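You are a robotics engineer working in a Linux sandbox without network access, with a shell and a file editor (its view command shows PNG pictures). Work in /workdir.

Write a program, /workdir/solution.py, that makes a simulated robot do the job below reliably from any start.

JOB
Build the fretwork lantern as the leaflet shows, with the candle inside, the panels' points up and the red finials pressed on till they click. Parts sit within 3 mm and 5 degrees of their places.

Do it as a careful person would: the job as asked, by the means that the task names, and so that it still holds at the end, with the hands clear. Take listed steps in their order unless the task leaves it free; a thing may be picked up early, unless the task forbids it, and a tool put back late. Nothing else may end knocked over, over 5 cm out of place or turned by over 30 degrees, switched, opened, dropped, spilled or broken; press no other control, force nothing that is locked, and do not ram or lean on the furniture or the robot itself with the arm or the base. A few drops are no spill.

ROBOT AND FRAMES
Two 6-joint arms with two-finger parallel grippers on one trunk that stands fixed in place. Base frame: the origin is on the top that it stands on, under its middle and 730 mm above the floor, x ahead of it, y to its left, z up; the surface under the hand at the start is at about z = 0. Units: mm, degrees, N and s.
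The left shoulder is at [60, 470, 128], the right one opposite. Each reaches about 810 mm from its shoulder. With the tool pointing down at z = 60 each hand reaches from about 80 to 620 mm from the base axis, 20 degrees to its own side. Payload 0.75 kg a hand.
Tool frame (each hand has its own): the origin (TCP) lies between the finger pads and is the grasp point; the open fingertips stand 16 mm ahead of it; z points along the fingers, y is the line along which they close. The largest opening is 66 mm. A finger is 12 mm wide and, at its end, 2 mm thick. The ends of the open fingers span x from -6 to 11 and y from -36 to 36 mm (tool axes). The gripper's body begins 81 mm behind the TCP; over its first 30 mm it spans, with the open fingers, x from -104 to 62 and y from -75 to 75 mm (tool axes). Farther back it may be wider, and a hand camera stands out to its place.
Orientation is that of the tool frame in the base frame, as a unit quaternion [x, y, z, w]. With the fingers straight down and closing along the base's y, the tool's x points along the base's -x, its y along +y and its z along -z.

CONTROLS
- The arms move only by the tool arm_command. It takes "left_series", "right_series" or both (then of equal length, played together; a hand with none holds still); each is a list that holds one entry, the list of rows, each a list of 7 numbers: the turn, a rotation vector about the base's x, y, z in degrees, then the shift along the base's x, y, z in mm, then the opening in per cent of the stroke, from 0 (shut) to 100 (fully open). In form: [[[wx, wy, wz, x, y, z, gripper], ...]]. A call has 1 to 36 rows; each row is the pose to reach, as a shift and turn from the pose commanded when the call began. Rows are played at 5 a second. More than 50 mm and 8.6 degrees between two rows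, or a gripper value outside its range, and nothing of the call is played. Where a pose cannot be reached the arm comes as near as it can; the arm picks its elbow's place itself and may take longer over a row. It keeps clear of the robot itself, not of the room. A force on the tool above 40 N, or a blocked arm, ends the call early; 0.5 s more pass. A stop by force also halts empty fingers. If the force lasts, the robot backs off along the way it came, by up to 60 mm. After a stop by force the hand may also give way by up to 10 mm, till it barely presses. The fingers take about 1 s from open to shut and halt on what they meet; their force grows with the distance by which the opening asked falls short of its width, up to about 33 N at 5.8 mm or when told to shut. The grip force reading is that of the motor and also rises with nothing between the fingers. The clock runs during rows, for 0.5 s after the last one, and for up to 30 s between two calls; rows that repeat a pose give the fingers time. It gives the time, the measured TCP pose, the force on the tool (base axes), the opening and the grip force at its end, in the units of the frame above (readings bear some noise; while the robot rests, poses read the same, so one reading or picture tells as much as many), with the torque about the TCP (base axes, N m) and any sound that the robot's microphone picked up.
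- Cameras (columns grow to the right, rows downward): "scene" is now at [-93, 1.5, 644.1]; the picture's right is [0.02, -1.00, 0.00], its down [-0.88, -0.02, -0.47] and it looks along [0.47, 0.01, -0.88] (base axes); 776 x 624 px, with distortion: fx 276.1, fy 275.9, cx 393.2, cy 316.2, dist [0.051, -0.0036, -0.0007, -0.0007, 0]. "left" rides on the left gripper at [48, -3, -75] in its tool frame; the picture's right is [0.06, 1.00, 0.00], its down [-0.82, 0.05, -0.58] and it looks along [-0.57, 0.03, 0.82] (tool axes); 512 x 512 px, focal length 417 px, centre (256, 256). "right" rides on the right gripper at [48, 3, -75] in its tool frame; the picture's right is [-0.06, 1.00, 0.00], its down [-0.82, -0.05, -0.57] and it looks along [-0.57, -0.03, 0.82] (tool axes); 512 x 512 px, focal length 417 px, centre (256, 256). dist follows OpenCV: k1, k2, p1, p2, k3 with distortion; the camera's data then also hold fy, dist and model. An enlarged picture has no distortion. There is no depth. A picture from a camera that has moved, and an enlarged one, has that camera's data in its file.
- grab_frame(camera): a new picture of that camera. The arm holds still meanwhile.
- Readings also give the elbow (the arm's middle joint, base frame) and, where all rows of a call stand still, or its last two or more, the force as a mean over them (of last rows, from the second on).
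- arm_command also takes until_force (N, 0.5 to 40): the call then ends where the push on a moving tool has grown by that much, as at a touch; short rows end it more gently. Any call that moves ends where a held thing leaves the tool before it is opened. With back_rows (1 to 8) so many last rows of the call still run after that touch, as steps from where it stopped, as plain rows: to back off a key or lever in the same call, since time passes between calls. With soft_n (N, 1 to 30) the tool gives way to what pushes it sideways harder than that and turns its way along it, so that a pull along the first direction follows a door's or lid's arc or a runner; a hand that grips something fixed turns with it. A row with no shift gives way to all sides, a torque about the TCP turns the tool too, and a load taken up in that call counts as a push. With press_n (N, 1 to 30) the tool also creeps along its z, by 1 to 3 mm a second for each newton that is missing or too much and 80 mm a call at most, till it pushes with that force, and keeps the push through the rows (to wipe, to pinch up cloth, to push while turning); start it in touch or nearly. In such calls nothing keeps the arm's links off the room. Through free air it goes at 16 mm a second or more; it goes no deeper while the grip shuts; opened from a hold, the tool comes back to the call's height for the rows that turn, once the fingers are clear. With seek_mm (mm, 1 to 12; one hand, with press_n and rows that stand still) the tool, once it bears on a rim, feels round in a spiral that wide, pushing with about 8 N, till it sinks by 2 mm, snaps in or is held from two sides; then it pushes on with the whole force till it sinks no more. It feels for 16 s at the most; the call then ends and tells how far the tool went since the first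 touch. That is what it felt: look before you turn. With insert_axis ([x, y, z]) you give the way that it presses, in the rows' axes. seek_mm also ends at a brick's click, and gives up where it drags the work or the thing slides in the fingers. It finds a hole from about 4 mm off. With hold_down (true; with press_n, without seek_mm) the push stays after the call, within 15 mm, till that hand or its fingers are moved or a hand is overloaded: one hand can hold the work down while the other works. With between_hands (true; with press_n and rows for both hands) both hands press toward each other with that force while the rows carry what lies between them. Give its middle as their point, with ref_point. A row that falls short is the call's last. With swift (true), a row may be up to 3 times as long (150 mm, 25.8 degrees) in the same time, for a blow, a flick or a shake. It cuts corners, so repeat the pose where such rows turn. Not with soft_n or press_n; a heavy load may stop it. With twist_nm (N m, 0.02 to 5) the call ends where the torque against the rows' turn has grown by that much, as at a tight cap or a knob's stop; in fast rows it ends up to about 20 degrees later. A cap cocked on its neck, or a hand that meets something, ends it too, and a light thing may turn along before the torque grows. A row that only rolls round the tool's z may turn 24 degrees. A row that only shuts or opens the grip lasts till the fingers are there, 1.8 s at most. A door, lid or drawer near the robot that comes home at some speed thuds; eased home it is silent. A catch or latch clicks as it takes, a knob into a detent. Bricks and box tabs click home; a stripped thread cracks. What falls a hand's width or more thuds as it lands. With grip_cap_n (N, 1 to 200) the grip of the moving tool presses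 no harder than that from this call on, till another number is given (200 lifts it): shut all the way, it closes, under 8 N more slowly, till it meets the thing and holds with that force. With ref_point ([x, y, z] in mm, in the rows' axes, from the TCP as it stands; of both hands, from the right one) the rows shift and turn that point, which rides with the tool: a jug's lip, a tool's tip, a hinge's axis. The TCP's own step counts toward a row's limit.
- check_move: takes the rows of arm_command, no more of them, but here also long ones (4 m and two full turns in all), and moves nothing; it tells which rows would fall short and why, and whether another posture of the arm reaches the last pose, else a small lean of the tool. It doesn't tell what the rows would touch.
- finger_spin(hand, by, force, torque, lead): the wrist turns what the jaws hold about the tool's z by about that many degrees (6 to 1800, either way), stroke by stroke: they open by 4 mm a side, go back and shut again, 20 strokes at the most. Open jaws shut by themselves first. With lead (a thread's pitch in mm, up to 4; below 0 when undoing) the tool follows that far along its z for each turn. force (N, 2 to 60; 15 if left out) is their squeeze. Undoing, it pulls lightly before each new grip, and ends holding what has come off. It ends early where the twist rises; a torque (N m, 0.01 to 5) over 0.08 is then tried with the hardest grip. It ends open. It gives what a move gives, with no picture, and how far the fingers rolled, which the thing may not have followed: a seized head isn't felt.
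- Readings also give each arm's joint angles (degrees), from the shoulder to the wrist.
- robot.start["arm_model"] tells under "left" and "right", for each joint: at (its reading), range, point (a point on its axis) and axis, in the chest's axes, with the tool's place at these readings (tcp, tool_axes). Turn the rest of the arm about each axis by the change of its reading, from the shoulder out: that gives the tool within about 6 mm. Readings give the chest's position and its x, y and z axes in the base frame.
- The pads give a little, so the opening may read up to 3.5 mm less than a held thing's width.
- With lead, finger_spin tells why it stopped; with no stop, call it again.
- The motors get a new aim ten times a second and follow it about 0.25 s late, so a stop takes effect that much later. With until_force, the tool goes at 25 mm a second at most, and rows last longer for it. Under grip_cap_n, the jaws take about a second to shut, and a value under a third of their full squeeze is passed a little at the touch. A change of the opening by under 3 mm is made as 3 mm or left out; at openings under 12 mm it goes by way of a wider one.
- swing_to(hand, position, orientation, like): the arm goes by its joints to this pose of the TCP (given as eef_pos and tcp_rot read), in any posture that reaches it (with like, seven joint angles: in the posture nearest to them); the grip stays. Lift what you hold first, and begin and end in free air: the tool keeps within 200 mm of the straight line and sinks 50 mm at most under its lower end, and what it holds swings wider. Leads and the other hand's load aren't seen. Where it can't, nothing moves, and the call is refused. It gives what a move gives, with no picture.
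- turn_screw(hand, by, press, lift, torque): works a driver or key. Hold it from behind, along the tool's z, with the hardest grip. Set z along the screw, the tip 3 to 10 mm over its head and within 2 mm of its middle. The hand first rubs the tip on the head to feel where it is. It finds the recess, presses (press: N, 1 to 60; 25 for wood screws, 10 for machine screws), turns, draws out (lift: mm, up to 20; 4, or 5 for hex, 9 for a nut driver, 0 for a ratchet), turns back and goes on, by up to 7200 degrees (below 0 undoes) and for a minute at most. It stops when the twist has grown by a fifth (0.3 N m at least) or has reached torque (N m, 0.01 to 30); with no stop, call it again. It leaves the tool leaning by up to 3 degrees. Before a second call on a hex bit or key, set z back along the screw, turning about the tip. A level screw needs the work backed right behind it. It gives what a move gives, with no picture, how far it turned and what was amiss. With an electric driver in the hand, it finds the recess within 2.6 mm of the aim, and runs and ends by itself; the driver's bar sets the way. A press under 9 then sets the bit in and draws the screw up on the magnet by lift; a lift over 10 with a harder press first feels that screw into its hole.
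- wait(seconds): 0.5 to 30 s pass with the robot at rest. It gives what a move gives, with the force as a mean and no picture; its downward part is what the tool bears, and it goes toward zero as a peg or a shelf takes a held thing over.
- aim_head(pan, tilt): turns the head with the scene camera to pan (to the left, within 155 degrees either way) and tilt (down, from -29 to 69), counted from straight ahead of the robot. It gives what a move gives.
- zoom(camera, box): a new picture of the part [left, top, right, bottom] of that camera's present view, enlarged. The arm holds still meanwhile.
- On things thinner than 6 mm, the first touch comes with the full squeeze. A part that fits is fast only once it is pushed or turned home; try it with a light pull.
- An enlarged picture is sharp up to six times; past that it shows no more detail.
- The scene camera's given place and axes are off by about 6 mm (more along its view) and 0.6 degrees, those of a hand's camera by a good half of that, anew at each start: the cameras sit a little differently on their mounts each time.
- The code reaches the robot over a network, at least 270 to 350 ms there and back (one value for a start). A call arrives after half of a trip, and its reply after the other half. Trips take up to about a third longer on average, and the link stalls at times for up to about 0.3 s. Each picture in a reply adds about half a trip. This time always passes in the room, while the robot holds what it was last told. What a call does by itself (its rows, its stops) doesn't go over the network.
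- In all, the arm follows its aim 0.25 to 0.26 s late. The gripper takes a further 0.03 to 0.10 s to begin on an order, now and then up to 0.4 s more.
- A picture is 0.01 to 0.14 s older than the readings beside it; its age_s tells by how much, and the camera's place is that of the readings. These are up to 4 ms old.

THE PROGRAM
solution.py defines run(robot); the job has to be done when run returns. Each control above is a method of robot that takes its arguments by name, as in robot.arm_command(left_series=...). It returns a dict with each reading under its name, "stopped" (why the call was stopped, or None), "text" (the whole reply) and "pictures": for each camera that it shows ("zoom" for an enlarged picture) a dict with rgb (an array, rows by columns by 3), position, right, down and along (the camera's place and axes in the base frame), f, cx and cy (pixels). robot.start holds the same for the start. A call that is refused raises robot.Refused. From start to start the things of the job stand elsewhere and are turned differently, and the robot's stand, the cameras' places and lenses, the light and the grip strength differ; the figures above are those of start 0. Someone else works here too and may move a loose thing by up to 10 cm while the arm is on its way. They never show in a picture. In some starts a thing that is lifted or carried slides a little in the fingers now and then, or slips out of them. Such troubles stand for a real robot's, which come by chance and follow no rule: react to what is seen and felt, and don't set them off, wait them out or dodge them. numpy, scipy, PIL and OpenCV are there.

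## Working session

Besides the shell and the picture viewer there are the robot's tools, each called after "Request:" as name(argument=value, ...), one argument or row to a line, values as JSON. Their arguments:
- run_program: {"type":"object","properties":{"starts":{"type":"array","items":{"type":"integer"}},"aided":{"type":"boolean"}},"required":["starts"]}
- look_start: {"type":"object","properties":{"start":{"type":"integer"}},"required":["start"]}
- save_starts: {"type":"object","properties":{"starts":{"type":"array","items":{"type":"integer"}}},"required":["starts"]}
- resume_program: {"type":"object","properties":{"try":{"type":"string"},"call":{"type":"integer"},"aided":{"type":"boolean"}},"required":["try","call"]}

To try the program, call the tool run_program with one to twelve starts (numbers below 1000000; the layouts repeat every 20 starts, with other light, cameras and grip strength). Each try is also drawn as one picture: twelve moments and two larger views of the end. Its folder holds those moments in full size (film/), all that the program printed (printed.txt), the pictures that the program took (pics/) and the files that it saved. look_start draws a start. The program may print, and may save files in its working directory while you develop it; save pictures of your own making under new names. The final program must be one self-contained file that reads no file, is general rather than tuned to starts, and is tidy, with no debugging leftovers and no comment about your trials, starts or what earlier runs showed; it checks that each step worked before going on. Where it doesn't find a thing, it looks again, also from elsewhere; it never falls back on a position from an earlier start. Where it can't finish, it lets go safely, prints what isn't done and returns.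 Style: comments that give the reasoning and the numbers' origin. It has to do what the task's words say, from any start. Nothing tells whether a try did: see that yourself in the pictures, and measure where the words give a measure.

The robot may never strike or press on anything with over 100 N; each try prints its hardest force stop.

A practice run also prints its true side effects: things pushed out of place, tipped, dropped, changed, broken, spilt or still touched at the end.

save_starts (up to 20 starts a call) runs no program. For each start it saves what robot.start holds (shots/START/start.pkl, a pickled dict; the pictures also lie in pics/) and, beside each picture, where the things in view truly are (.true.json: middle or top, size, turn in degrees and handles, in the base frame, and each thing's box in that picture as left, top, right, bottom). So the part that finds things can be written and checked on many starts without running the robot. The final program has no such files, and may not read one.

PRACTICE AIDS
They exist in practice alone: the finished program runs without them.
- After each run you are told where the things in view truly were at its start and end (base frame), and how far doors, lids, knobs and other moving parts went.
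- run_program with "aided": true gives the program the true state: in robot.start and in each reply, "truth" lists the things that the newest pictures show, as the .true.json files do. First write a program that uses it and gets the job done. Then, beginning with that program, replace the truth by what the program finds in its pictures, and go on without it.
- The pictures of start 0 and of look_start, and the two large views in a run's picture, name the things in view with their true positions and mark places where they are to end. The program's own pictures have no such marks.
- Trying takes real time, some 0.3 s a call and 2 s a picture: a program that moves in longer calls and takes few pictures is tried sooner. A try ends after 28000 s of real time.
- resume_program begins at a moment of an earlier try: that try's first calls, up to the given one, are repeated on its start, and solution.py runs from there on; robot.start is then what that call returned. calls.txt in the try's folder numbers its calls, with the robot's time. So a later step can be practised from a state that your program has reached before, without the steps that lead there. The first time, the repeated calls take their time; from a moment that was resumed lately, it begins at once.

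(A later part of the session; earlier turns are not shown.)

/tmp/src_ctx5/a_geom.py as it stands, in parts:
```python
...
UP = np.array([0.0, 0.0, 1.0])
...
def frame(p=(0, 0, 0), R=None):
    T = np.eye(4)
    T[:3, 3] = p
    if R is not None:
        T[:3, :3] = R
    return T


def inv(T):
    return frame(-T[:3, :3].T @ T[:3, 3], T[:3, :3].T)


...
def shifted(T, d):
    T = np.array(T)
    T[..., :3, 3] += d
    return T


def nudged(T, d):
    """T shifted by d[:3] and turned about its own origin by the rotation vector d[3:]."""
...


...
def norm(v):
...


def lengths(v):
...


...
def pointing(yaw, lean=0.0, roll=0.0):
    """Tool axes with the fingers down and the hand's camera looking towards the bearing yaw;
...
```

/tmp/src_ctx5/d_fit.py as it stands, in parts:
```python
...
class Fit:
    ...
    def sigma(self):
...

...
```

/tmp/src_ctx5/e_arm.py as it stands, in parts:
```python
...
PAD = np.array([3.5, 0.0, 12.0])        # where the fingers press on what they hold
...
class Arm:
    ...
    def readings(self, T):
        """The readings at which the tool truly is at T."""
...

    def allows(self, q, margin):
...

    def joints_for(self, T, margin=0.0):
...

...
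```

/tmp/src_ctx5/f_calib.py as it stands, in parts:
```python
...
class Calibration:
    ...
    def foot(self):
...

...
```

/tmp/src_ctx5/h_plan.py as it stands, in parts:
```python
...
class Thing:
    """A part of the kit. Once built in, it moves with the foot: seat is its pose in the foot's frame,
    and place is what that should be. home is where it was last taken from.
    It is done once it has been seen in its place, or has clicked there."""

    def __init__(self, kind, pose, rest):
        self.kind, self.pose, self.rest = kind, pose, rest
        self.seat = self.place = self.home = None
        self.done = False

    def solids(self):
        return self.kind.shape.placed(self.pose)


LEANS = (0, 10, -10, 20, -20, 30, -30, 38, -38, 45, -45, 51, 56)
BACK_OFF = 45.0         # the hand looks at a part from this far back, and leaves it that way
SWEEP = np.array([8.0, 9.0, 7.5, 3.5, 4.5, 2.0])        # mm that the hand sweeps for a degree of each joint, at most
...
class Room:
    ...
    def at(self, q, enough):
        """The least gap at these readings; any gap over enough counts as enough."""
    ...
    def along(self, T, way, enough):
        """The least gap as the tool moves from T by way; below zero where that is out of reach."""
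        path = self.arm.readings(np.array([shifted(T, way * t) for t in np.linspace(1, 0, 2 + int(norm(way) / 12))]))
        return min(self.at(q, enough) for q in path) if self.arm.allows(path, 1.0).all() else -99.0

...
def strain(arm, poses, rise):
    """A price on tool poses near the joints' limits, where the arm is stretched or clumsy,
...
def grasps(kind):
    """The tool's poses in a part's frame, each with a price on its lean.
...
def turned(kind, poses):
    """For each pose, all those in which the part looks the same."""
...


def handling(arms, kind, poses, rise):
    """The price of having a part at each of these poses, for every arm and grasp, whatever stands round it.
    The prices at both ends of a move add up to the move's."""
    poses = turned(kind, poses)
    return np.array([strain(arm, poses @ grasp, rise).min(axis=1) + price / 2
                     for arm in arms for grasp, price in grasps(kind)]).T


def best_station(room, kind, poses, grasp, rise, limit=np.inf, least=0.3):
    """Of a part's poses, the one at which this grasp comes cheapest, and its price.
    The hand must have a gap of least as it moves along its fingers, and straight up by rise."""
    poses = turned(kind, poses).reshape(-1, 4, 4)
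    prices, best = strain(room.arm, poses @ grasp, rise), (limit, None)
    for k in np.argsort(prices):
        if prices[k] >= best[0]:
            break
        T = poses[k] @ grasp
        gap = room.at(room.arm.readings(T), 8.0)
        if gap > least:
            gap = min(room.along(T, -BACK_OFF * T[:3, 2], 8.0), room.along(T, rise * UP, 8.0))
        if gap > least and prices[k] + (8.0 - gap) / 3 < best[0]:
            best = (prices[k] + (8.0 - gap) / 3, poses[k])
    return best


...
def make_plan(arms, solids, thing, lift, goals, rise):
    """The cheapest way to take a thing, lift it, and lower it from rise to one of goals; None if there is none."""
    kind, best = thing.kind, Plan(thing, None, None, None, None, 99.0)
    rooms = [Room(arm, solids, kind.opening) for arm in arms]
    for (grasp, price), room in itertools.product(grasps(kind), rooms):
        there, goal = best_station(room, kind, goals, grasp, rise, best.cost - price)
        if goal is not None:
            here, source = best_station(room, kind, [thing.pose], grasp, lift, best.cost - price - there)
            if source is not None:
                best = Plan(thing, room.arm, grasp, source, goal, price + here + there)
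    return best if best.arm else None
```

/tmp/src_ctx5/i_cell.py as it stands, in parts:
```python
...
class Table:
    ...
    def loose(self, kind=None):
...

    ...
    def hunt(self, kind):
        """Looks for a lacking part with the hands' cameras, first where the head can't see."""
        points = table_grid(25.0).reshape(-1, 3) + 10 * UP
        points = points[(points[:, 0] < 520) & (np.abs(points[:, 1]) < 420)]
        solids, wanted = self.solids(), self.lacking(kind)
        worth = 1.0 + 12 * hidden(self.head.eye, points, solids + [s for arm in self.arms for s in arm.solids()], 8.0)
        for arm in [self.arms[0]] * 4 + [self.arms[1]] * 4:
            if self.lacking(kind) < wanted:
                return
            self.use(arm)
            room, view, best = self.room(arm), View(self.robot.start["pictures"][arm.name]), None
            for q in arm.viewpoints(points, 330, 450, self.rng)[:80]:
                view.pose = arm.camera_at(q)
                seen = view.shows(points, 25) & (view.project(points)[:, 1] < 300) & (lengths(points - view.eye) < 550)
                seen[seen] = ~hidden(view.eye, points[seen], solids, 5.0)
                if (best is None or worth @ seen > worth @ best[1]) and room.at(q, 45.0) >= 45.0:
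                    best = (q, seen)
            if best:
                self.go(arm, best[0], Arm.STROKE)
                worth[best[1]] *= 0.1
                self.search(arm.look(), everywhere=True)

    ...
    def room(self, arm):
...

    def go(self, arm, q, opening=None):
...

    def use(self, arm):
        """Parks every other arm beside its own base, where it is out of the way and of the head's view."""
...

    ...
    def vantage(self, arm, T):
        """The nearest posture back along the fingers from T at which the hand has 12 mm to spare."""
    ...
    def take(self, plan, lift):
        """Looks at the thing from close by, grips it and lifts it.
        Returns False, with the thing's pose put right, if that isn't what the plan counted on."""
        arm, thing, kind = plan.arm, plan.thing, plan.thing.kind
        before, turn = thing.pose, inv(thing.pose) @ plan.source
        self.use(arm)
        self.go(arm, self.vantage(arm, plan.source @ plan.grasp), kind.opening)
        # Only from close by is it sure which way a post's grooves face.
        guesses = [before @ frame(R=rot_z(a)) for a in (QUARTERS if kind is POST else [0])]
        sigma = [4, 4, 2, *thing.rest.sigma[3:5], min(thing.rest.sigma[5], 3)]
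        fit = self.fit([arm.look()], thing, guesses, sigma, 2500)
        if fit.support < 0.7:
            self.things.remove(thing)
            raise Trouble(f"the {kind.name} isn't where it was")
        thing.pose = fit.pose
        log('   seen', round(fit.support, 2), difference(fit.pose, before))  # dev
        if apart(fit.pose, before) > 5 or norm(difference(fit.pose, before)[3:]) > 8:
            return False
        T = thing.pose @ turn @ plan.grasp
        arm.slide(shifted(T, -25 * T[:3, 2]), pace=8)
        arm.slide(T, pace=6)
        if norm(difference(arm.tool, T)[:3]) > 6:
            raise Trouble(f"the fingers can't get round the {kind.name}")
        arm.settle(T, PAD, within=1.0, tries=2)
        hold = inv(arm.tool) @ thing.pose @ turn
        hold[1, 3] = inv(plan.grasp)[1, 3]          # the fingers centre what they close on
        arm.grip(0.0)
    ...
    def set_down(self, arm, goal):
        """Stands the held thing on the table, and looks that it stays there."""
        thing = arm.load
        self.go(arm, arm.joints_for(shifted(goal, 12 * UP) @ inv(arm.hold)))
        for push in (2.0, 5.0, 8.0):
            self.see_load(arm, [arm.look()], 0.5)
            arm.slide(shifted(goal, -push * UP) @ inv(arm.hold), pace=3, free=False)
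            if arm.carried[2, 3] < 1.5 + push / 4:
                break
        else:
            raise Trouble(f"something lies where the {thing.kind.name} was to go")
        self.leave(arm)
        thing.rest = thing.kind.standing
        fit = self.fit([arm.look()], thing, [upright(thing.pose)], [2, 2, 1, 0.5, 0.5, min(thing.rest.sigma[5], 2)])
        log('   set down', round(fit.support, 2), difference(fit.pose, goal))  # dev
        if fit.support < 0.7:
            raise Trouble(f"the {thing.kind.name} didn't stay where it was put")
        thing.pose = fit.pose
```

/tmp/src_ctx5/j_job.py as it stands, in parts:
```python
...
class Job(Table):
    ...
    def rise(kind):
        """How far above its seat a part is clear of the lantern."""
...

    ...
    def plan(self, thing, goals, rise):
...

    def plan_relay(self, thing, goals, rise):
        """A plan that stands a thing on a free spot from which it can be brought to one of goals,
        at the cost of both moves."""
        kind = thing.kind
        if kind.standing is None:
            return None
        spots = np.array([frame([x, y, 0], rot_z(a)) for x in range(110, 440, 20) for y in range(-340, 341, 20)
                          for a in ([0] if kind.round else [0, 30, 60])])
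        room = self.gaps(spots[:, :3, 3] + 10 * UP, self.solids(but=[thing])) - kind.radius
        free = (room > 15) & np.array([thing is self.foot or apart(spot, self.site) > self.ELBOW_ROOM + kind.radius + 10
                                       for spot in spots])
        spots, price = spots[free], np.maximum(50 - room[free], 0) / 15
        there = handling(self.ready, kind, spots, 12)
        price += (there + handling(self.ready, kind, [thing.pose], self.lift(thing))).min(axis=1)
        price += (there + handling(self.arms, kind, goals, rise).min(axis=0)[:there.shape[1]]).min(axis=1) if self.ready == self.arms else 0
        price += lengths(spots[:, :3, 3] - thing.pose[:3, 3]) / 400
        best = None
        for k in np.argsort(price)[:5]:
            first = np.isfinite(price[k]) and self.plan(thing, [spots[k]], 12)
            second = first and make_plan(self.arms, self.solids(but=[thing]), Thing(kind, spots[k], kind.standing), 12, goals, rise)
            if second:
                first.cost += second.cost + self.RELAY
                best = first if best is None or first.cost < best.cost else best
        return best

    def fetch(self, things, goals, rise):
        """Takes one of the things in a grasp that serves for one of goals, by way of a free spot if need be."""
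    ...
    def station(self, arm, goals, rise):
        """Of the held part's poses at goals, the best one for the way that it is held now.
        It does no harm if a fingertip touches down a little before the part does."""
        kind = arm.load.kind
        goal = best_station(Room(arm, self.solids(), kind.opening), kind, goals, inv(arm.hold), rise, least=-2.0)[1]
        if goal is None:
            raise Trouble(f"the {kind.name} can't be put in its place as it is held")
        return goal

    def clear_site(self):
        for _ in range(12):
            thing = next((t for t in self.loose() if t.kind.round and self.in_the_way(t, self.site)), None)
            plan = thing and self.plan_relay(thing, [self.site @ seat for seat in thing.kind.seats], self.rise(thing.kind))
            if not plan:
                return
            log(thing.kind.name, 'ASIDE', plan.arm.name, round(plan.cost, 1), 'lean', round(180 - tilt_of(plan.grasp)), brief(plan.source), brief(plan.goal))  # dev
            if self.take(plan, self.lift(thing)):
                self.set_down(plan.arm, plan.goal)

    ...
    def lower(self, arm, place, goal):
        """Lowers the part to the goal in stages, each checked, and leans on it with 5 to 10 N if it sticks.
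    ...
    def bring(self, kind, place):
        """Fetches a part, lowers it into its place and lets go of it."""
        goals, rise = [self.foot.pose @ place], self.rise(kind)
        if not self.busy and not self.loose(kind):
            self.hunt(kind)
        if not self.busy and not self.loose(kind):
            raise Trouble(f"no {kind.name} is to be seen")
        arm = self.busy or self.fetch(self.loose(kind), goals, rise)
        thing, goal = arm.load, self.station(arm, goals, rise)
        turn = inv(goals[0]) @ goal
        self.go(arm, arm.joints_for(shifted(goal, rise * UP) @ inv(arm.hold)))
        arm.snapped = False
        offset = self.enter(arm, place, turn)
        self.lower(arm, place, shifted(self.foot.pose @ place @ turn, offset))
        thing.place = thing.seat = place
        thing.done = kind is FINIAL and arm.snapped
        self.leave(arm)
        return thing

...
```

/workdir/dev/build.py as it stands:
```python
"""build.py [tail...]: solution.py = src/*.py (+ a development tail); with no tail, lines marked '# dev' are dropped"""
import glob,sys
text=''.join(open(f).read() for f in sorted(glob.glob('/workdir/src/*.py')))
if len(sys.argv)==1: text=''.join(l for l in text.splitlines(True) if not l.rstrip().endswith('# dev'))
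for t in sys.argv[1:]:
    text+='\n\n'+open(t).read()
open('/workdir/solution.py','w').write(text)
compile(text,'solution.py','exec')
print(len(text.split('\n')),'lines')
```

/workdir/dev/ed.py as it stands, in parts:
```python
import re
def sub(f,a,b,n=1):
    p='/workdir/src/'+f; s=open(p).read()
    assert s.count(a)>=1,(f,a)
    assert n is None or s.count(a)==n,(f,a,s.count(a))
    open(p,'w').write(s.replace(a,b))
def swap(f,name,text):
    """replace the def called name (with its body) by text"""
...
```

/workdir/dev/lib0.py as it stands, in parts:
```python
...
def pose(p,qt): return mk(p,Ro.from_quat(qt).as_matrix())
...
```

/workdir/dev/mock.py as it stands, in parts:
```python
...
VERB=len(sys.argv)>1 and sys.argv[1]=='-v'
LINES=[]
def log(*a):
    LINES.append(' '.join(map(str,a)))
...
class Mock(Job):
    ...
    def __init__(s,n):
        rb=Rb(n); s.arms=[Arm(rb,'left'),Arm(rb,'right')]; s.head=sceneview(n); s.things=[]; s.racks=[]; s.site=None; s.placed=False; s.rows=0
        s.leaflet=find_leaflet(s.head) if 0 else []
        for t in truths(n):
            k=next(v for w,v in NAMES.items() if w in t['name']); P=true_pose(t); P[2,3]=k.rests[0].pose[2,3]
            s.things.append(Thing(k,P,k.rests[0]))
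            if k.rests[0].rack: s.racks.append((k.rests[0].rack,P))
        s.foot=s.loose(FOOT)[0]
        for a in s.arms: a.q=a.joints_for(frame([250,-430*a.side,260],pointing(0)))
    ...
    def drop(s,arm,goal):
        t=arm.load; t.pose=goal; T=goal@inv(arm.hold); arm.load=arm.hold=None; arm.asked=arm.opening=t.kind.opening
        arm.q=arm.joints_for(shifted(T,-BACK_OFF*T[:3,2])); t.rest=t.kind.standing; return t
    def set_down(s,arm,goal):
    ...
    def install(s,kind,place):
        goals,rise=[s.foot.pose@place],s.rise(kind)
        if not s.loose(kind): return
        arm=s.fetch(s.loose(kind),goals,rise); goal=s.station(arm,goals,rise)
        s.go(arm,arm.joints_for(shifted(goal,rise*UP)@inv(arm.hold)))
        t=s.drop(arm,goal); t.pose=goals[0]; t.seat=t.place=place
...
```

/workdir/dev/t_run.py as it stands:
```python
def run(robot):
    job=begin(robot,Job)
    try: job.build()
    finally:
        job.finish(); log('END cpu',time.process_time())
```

```bash
cd /workdir; sed -i "s#p='/workdir/src/'+f#p='/workdir/'+(f if '/' in f else 'src/'+f)#" dev/ed.py; python3 - <<'E'
import sys; sys.path.insert(0,'dev')
from ed import *
f='src/h_plan.py'
sub(f,'LEANS = (0, 10, -10, 20, -20, 30, -30, 38, -38, 45, -45, 51, 56)\n','')
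sub(f,'''    It is done once it has been seen in its place, or has clicked there."""
''','''    It is done once it has been seen in its place, or has clicked there.
    tried are the arms and grasps with which it has been gone for where it is."""
''')
sub(f,"        self.done = False\n","        self.done, self.tried = False, []\n")
swap(f,'strain','''def strain(arm, poses, rise, margin=2.0):
    """A price on tool poses near the joints' limits, where the arm is stretched or clumsy, at the pose itself
    and rise above it. Poses with the palm within 190 mm of the arm's own base are often refused."""
    prices = []
    for T in (poses, shifted(poses, rise * UP)):
        q = arm.readings(T)
        waist, _, elbow, roll, bend, spin = np.moveaxis(q, -1, 0)
        palm = lengths(T[..., :3, 3] - 80 * T[..., :3, 2] - (arm.shoulder - 28 * UP))
        over = np.stack([waist - 68, 48 - elbow, abs(roll) - 80, 30 - bend, bend - 112, abs(spin) - 140, 195 - palm], axis=-1)
        price = np.maximum(over, 0) ** 2 @ (1 / np.array([72, 168, 600, 144, 120, 300, 144]))
        prices.append(np.where(arm.allows(q, margin), price + (roll / 150) ** 2 + (spin / 250) ** 2, np.inf))
    return np.maximum(*prices)
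''')
swap(f,'grasps','''def grasps(holds):
    """The tool's poses in a part's frame, each with its price.
    A leaning fingertip is raised so that its corner goes no lower."""
    for point, bearing, lean, price in holds:
        R, a = pointing(bearing, lean), np.radians(lean)
        yield frame(np.add(point, (4.0 * abs(np.cos(a)) + 5.5 * abs(np.sin(a))) * UP) - R @ PAD, R), price
''')
sub(f,"in grasps(kind)]).T","in grasps(kind.holds)]).T")
swap(f,'best_station','''def best_station(room, kind, poses, grasp, rise, limit=np.inf, held=False):
    """Of a part's poses, the one at which this grasp comes cheapest, and its price. The hand must be free there,
    and to move along its fingers and straight up by rise; coming near to what is under its tips costs nothing.
    A plan keeps some margin, which may be used up once the part is held: a fingertip may then touch down first."""
    poses = turned(kind, poses).reshape(-1, 4, 4)
    least, margin = (-3.0, 0.0) if held else (0.3, 2.0)
    prices, best = strain(room.arm, poses @ grasp, rise, margin), (limit, None)
    for k in np.argsort(prices):
        if prices[k] >= best[0]:
            break
        gap = room.at(room.arm.readings(poses[k] @ grasp), 8.0)
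        if gap > least:
            T = shifted(poses[k] @ grasp, 5 * UP)
            gap = min(room.along(T, (5 - BACK_OFF) * T[:3, 2], 8.0), room.along(T, (rise - 5) * UP, 8.0))
        if gap > least and prices[k] + (8.0 - gap) / 3 < best[0]:
            best = (prices[k] + (8.0 - gap) / 3, poses[k])
    return best
''')
sub(f,"self.arm.allows(path, 1.0).all()","self.arm.allows(path, 0.0).all()")
sub(f,'''itertools.product(grasps(kind), rooms):
''','''itertools.product(grasps(kind.holds), rooms):
        price += 2.0 * sum(arm is room.arm and np.allclose(grasp, other) for arm, other in thing.tried)
''')
f='src/i_cell.py'
sub(f,"        sigma = [4, 4, 2, *thing.rest.sigma[3:5], min(thing.rest.sigma[5], 3)]","        sigma = [*thing.rest.sigma[:5], min(thing.rest.sigma[5], 3)]")
sub(f,'''        self.use(arm)
        self.go(arm, self.vantage(''','''        self.use(arm)
        thing.tried.append((arm, plan.grasp))
        self.go(arm, self.vantage(''')
sub(f,'''[3:]) > 8:
            return False''','''[3:]) > 8:
            thing.tried.pop()
            return False''')
sub(f,"        thing.rest = thing.kind.standing\n","        thing.rest, thing.tried = thing.kind.standing, []\n")
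f='src/j_job.py'
sub(f,'''        """Of the held part's poses at goals, the best one for the way that it is held now.
        It does no harm if a fingertip touches down a little before the part does."""''','''        """Of the held part's poses at goals, the best one for the way that it is held now."""''')
sub(f,"rise, least=-2.0)[1]","rise, held=True)[1]")
sub(f,'''        goals, rise = [self.foot.pose @ place], self.rise(kind)
''','''        goals, rise = [shifted(self.foot.pose @ place, kind.proud * UP)], self.rise(kind) - kind.proud
''')
sub(f,'''        price += (there + handling(self.arms, kind, goals, rise).min(axis=0)[:there.shape[1]]).min(axis=1) if self.ready == self.arms else 0
''','''        price += (handling(self.arms, kind, spots, 12) + handling(self.arms, kind, goals, rise).min(axis=0)).min(axis=1)
''')
sub(f,"[self.site @ seat for seat in thing.kind.seats], self.rise","[shifted(self.site @ seat, thing.kind.proud * UP) for seat in thing.kind.seats], self.rise")
sub('dev/mock.py',"goals,rise=[s.foot.pose@place],s.rise(kind)","goals,rise=[shifted(s.foot.pose@place,kind.proud*UP)],s.rise(kind)-kind.proud")
sub('dev/mock.py',"arm=s.fetch(s.loose(kind),goals,rise); goal","arm=s.fetch(s.loose(kind),goals,rise); H=arm.hold; bad=0\n        for i in range(12):\n            arm.hold=frame(PAD)@nudged(frame(),RNG.normal(size=6)*(1.5,.5,1.5,.5,1.5,.5))@frame(-PAD)@H\n            try: s.go.__func__; g=s.station(arm,goals,rise); assert arm.joints_for(shifted(g,rise*UP)@inv(arm.hold)) is not None\n            except Trouble: bad+=1\n        if bad: s.bad.append((kind.name,bad))\n        arm.hold=H; goal")
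sub('dev/mock.py',"s.rows=0\n","s.rows=0; s.bad=[]\n")
sub('dev/mock.py',"LINES=[]\n","LINES=[]; RNG=np.random.default_rng(0)\n")
sub('dev/mock.py',"err,'\\n    '","err,j.bad or '','\\n    '")
E
cat > dev/mockall <<'E'
#!/bin/bash
cd /workdir; (OMP_NUM_THREADS=1 python3 dev/mock.py 0 1 2 3 4 5 6 7 8 9 > /tmp/m1.txt 2>&1 &  OMP_NUM_THREADS=1 python3 dev/mock.py 10 11 12 13 14 15 16 17 18 19 > /tmp/m2.txt 2>&1; wait); cat /tmp/m1.txt /tmp/m2.txt
E
chmod +x dev/mockall; dev/mockall
```

```text
0 site [235, 45, 0, 75] 7.8 foot [220, 24, 0, 168] 3/18s   
     fin+L:4.8/0 fooR:0.0/0 cupR:0.8/0 canR:0.6/10 posL:0.0/0 posL:0.1/0 posL:0.1/0 posL:1.2/10 panL:0.5/0 panL:0.3/10 panL:0.6/0 panL:1.0/0 rooR:0.2/0 finR:0.3/0 finL:0.3/0 finL:0.3/0 cowR:3.5/38
Traceback (most recent call last):
  File "/workdir/dev/mock.py", line 52, in <module>
    for place in kind.seats: j.install(kind,place)
                             ~~~~~~~~~^^^^^^^^^^^^
  File "/workdir/dev/mock.py", line 38, in install
    arm=s.fetch(s.loose(kind),goals,rise); H=arm.hold; bad=0
  File "/workdir/src/j_job.py", line 103, in fetch
    if self.take(plan, self.lift(plan.thing)):
       ~~~~~~~~~^^^^^^^^^^^^^^^^^^^^^^^^^^^^^
  File "/workdir/dev/mock.py", line 27, in take
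    arm=plan.arm; s.use(arm); T=plan.source@plan.grasp; s.go(arm,s.vantage(arm,T),plan.thing.kind.opening)
                  ~~~~~^^^^^
  File "/workdir/src/i_cell.py", line 162, in use
    if other is not arm and np.abs(q - other.q).max() > 8:
                                   ~~^~~~~~~~~
TypeError: unsupported operand type(s) for -: 'float' and 'NoneType'
10 site [265, 45, 0, 75] 7.8 foot [246, 8, 0, -93] 3/26s   
     fooR:0.0/0 cupR:3.1/30 canL:0.3/0 posL:0.1/0 posL:0.1/0 posL:0.0/0 posL:0.5/0 panL:0.5/10 panL:0.3/10 panL:0.4/10 panL:0.7/10 rooR:0.1/0 finR:0.3/0 finR:4.0/38 finR:11.2/56 cowR:0.3/10
11 site [145, 195, 0, 75] 13.8 foot [419, -57, 0, -92] 3/20s   
     fooL:1.3/20 cupL:1.0/10 canL:5.3/45 posL:0.3/10 posL:1.2/20 posL:0.1/0 posL:0.1/0 panL:3.1/30 panL:0.9/20 panL:0.3/10 panL:0.3/10 roo*R:9.8/0 rooL:3.2/10 finL:1.2/20 fin*R:6.0/0 finL:1.5/20 finR:2.9/30 cowR:6.4/51
12 site [272, 61, 0, 77] 4.1 foot [272, 61, 0, 77] 3/14s   
     cupR:1.3/10 canR:0.9/10 posL:0.0/0 posL:0.4/0 posL:0.1/0 posL:0.1/0 panL:0.3/10 panL:0.5/10 panL:0.5/0 panL:0.3/10 rooR:0.2/0 finR:2.4/30 finR:0.6/10 finR:0.6/10 cowR:0.9/20
13 site [250, 45, 0, 75] 7.0 foot [336, 64, 0, -158] 3/17s   
     fin+R:4.8/0 fooL:0.0/0 cupR:0.7/0 canR:0.3/0 posL:0.1/0 posL:0.1/0 posL:0.1/0 posL:0.6/10 panL:0.5/10 panL:0.3/10 panL:0.5/0 panL:0.7/10 rooR:0.1/0 finR:0.3/0 finR:1.3/20 finR:1.6/20 cowR:0.2/10
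14 site [250, 45, 0, 75] 5.9 foot [318, 47, 0, -3] 3/15s   
     fooL:0.1/0 cupR:0.7/0 canR:3.8/38 posL:0.0/0 posL:0.1/0 posL:0.0/0 posL:0.9/10 panL:0.5/10 panL:0.3/10 panL:0.5/0 panL:0.8/10 rooR:0.1/0 finR:0.3/0 finR:1.3/20 finR:2.4/30 cowR:0.2/10
15 site [265, 60, 0, 75] 9.1 foot [58, 261, 0, 128] 3/7s FAIL neither arm can bring the foot to its place  
     fin+L:4.8/0
16 site [250, 45, 0, 75] 10.8 foot [425, 59, 0, -135] 3/21s   
     can+R:4.1/0 fin+L:4.8/0 fin+L:5.0/10 fooL:0.0/0 cupR:0.7/0 canR:0.3/0 posL:0.1/0 posL:0.1/0 posL:0.1/0 posL:0.6/10 panL:0.5/10 panL:0.3/10 panL:0.5/0 panL:0.7/10 rooR:0.1/0 finR:0.3/0 finL:0.3/0 finL:0.3/0 cowR:0.4/10
17 site [250, 60, 0, 60] 7.8 foot [228, 48, 0, -88] 3/17s  [('cowl', 1)] 
     fooR:0.0/0 cupL:0.7/0 canL:0.3/0 posL:0.1/0 posL:0.1/0 posL:0.0/0 posL:0.3/10 panL:0.5/10 panL:0.2/10 panL:0.4/10 panL:0.6/0 rooR:0.2/10 finR:1.4/20 finR:4.0/38 finR:7.0/51 cowR:0.7/10
18 site [250, 45, 0, 75] 6.3 foot [220, 38, 0, -117] 3/14s   
     fooR:0.0/0 cupR:0.7/0 canR:0.5/0 posL:0.0/0 posL:0.1/0 posL:0.0/0 posL:0.9/10 panL:0.5/10 panL:0.3/10 panL:0.5/0 panL:0.8/10 rooR:0.2/0 finR:0.3/0 finR:2.5/30 finR:2.5/30 cowR:0.2/10
19 site [295, 0, 0, 60] 19.8 foot [52, 224, 0, -52] 3/24s  [('panel', 1)] 
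     can+R:4.2/10 fin+R:4.8/0 fin+R:4.8/0 fin+R:5.0/10 fooL:1.4/20 cupR:1.0/10 canR:0.3/0 posL:1.2/20 posL:0.2/10 posL:0.0/0 posL:0.1/0 panL:5.2/38 panL:0.7/0 panL:0.5/10 panL:2.1/20 rooR:0.1/0 finR:0.3/0 finR:1.2/20 finR:1.2/20 cowR:0.2/10
```

```bash
cd /workdir; python3 - <<'E'
import sys; sys.path.insert(0,'dev')
from ed import *
f='src/h_plan.py'
sub(f,"(5 - BACK_OFF) * T[:3, 2], 8.0), room.along(T, (rise - 5) * UP, 8.0))","-BACK_OFF * T[:3, 2], margin / 2), room.along(T, (rise - 5) * UP, margin / 2))")
swap(f,'along','''    def along(self, T, way, margin):
        """The least gap, up to 8 mm, as the tool moves from T by way; below zero where that takes a joint
        within margin of its limit."""
        path = self.arm.readings(np.array([shifted(T, way * t) for t in np.linspace(1, 0, 2 + int(norm(way) / 12))]))
        return min(self.at(q, 8.0) for q in path) if self.arm.allows(path, margin).all() else -99.0
''')
sub('dev/mock.py',"arm.q=arm.joints_for(shifted(T,-BACK_OFF*T[:3,2]));","arm.q=arm.joints_for(shifted(T,-BACK_OFF*T[:3,2]),-2);")
E
dev/mockall | grep -v "^  *[a-z]" | cut -c1-150; grep -A1 -E "^(1|5|8|9) " /tmp/m1.txt | cut -c1-330
```

```text
0 site [235, 45, 0, 75] 7.8 foot [220, 24, 0, 168] 3/17s   
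1 site [250, 45, 0, 75] 5.8 foot [342, 39, 0, 165] 3/13s   
2 site [235, 60, 0, 60] 9.0 foot [163, 17, 0, 131] 3/18s   
3 site [250, 45, 0, 75] 8.0 foot [228, 40, 0, -85] 3/14s   
4 site [250, 45, 0, 75] 6.3 foot [274, 1, 0, -96] 3/14s   
5 site [295, 0, 0, 60] 15.7 foot [108, 209, 0, 134] 3/19s   
6 site [250, 45, 0, 75] 8.2 foot [190, 42, 0, -89] 2/13s   
7 site [250, 45, 0, 75] 8.2 foot [175, -36, 0, 37] 3/13s   
8 site [250, 45, 0, 75] 6.0 foot [345, 14, 0, 114] 3/12s   
9 site [250, 45, 0, 75] 4.8 foot [109, 232, 0, -30] 3/15s   
10 site [265, 45, 0, 75] 7.8 foot [246, 8, 0, -93] 3/25s   
11 site [145, 195, 0, 75] 13.8 foot [419, -57, 0, -92] 2/19s   
12 site [272, 61, 0, 77] 4.1 foot [272, 61, 0, 77] 2/14s   
13 site [250, 45, 0, 75] 7.0 foot [336, 64, 0, -158] 3/16s   
14 site [250, 45, 0, 75] 5.9 foot [318, 47, 0, -3] 3/14s   
15 site [265, 60, 0, 75] 9.1 foot [58, 261, 0, 128] 2/6s FAIL neither arm can bring the foot to its place  
16 site [250, 45, 0, 75] 10.8 foot [425, 59, 0, -135] 3/19s  [('cowl', 1)] 
17 site [250, 60, 0, 60] 7.8 foot [228, 48, 0, -88] 3/16s  [('cowl', 2)] 
18 site [250, 45, 0, 75] 6.3 foot [220, 38, 0, -117] 3/14s   
19 site [295, 0, 0, 60] 19.8 foot [52, 224, 0, -52] 2/22s  [('panel', 1)] 
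1 site [250, 45, 0, 75] 5.8 foot [342, 39, 0, 165] 3/13s   
     fooL:0.1/0 cupL:2.8/30 canR:0.7/10 posL:0.1/0 posL:0.1/0 posL:0.1/0 posL:0.6/10 panL:0.5/10 panL:0.3/10 panL:0.5/0 panL:0.7/10 rooR:0.1/0 finR:0.3/0 finR:1.3/20 finR:1.5/20 cowR:0.2/10
--
5 site [295, 0, 0, 60] 15.7 foot [108, 209, 0, 134] 3/19s   
     fin+R:5.0/10 fin+R:4.9/0 fooL:1.1/20 cupR:0.7/0 canR:0.3/0 posL:0.2/10 posL:0.0/0 posL:0.1/0 posL:1.2/20 panL:0.7/0 panL:0.5/10 panL:2.1/20 panL:5.3/38 rooR:0.1/0 finR:1.2/20 finR:1.2/20 finR:0.3/0 cowR:0.7/10
--
8 site [250, 45, 0, 75] 6.0 foot [345, 14, 0, 114] 3/12s   
     fooR:0.0/0 cupR:2.8/30 canR:0.3/0 posL:0.1/0 posL:0.1/0 posL:0.1/0 posL:0.6/10 panL:0.5/10 panL:0.3/10 panL:0.5/0 panL:0.7/10 rooR:0.2/0 finR:0.3/0 finR:1.4/20 finL:2.3/30 cowR:0.2/10
9 site [250, 45, 0, 75] 4.8 foot [109, 232, 0, -30] 3/15s   
     fooL:0.3/0 cupL:0.7/0 canR:0.5/0 posL:0.1/0 posL:0.1/0 posL:0.1/0 posL:0.6/10 panL:0.5/10 panL:0.3/10 panL:0.5/0 panL:0.7/10 rooR:0.1/0 finR:0.3/0 finL:0.3/0 finL:0.5/10 cowR:0.2/10
```

```bash
cd /workdir; python3 dev/build.py dev/common.py dev/t_run.py; rm -rf runs/00* runs/01* runs/02[0-6]*
```

```text
2092 lines
```

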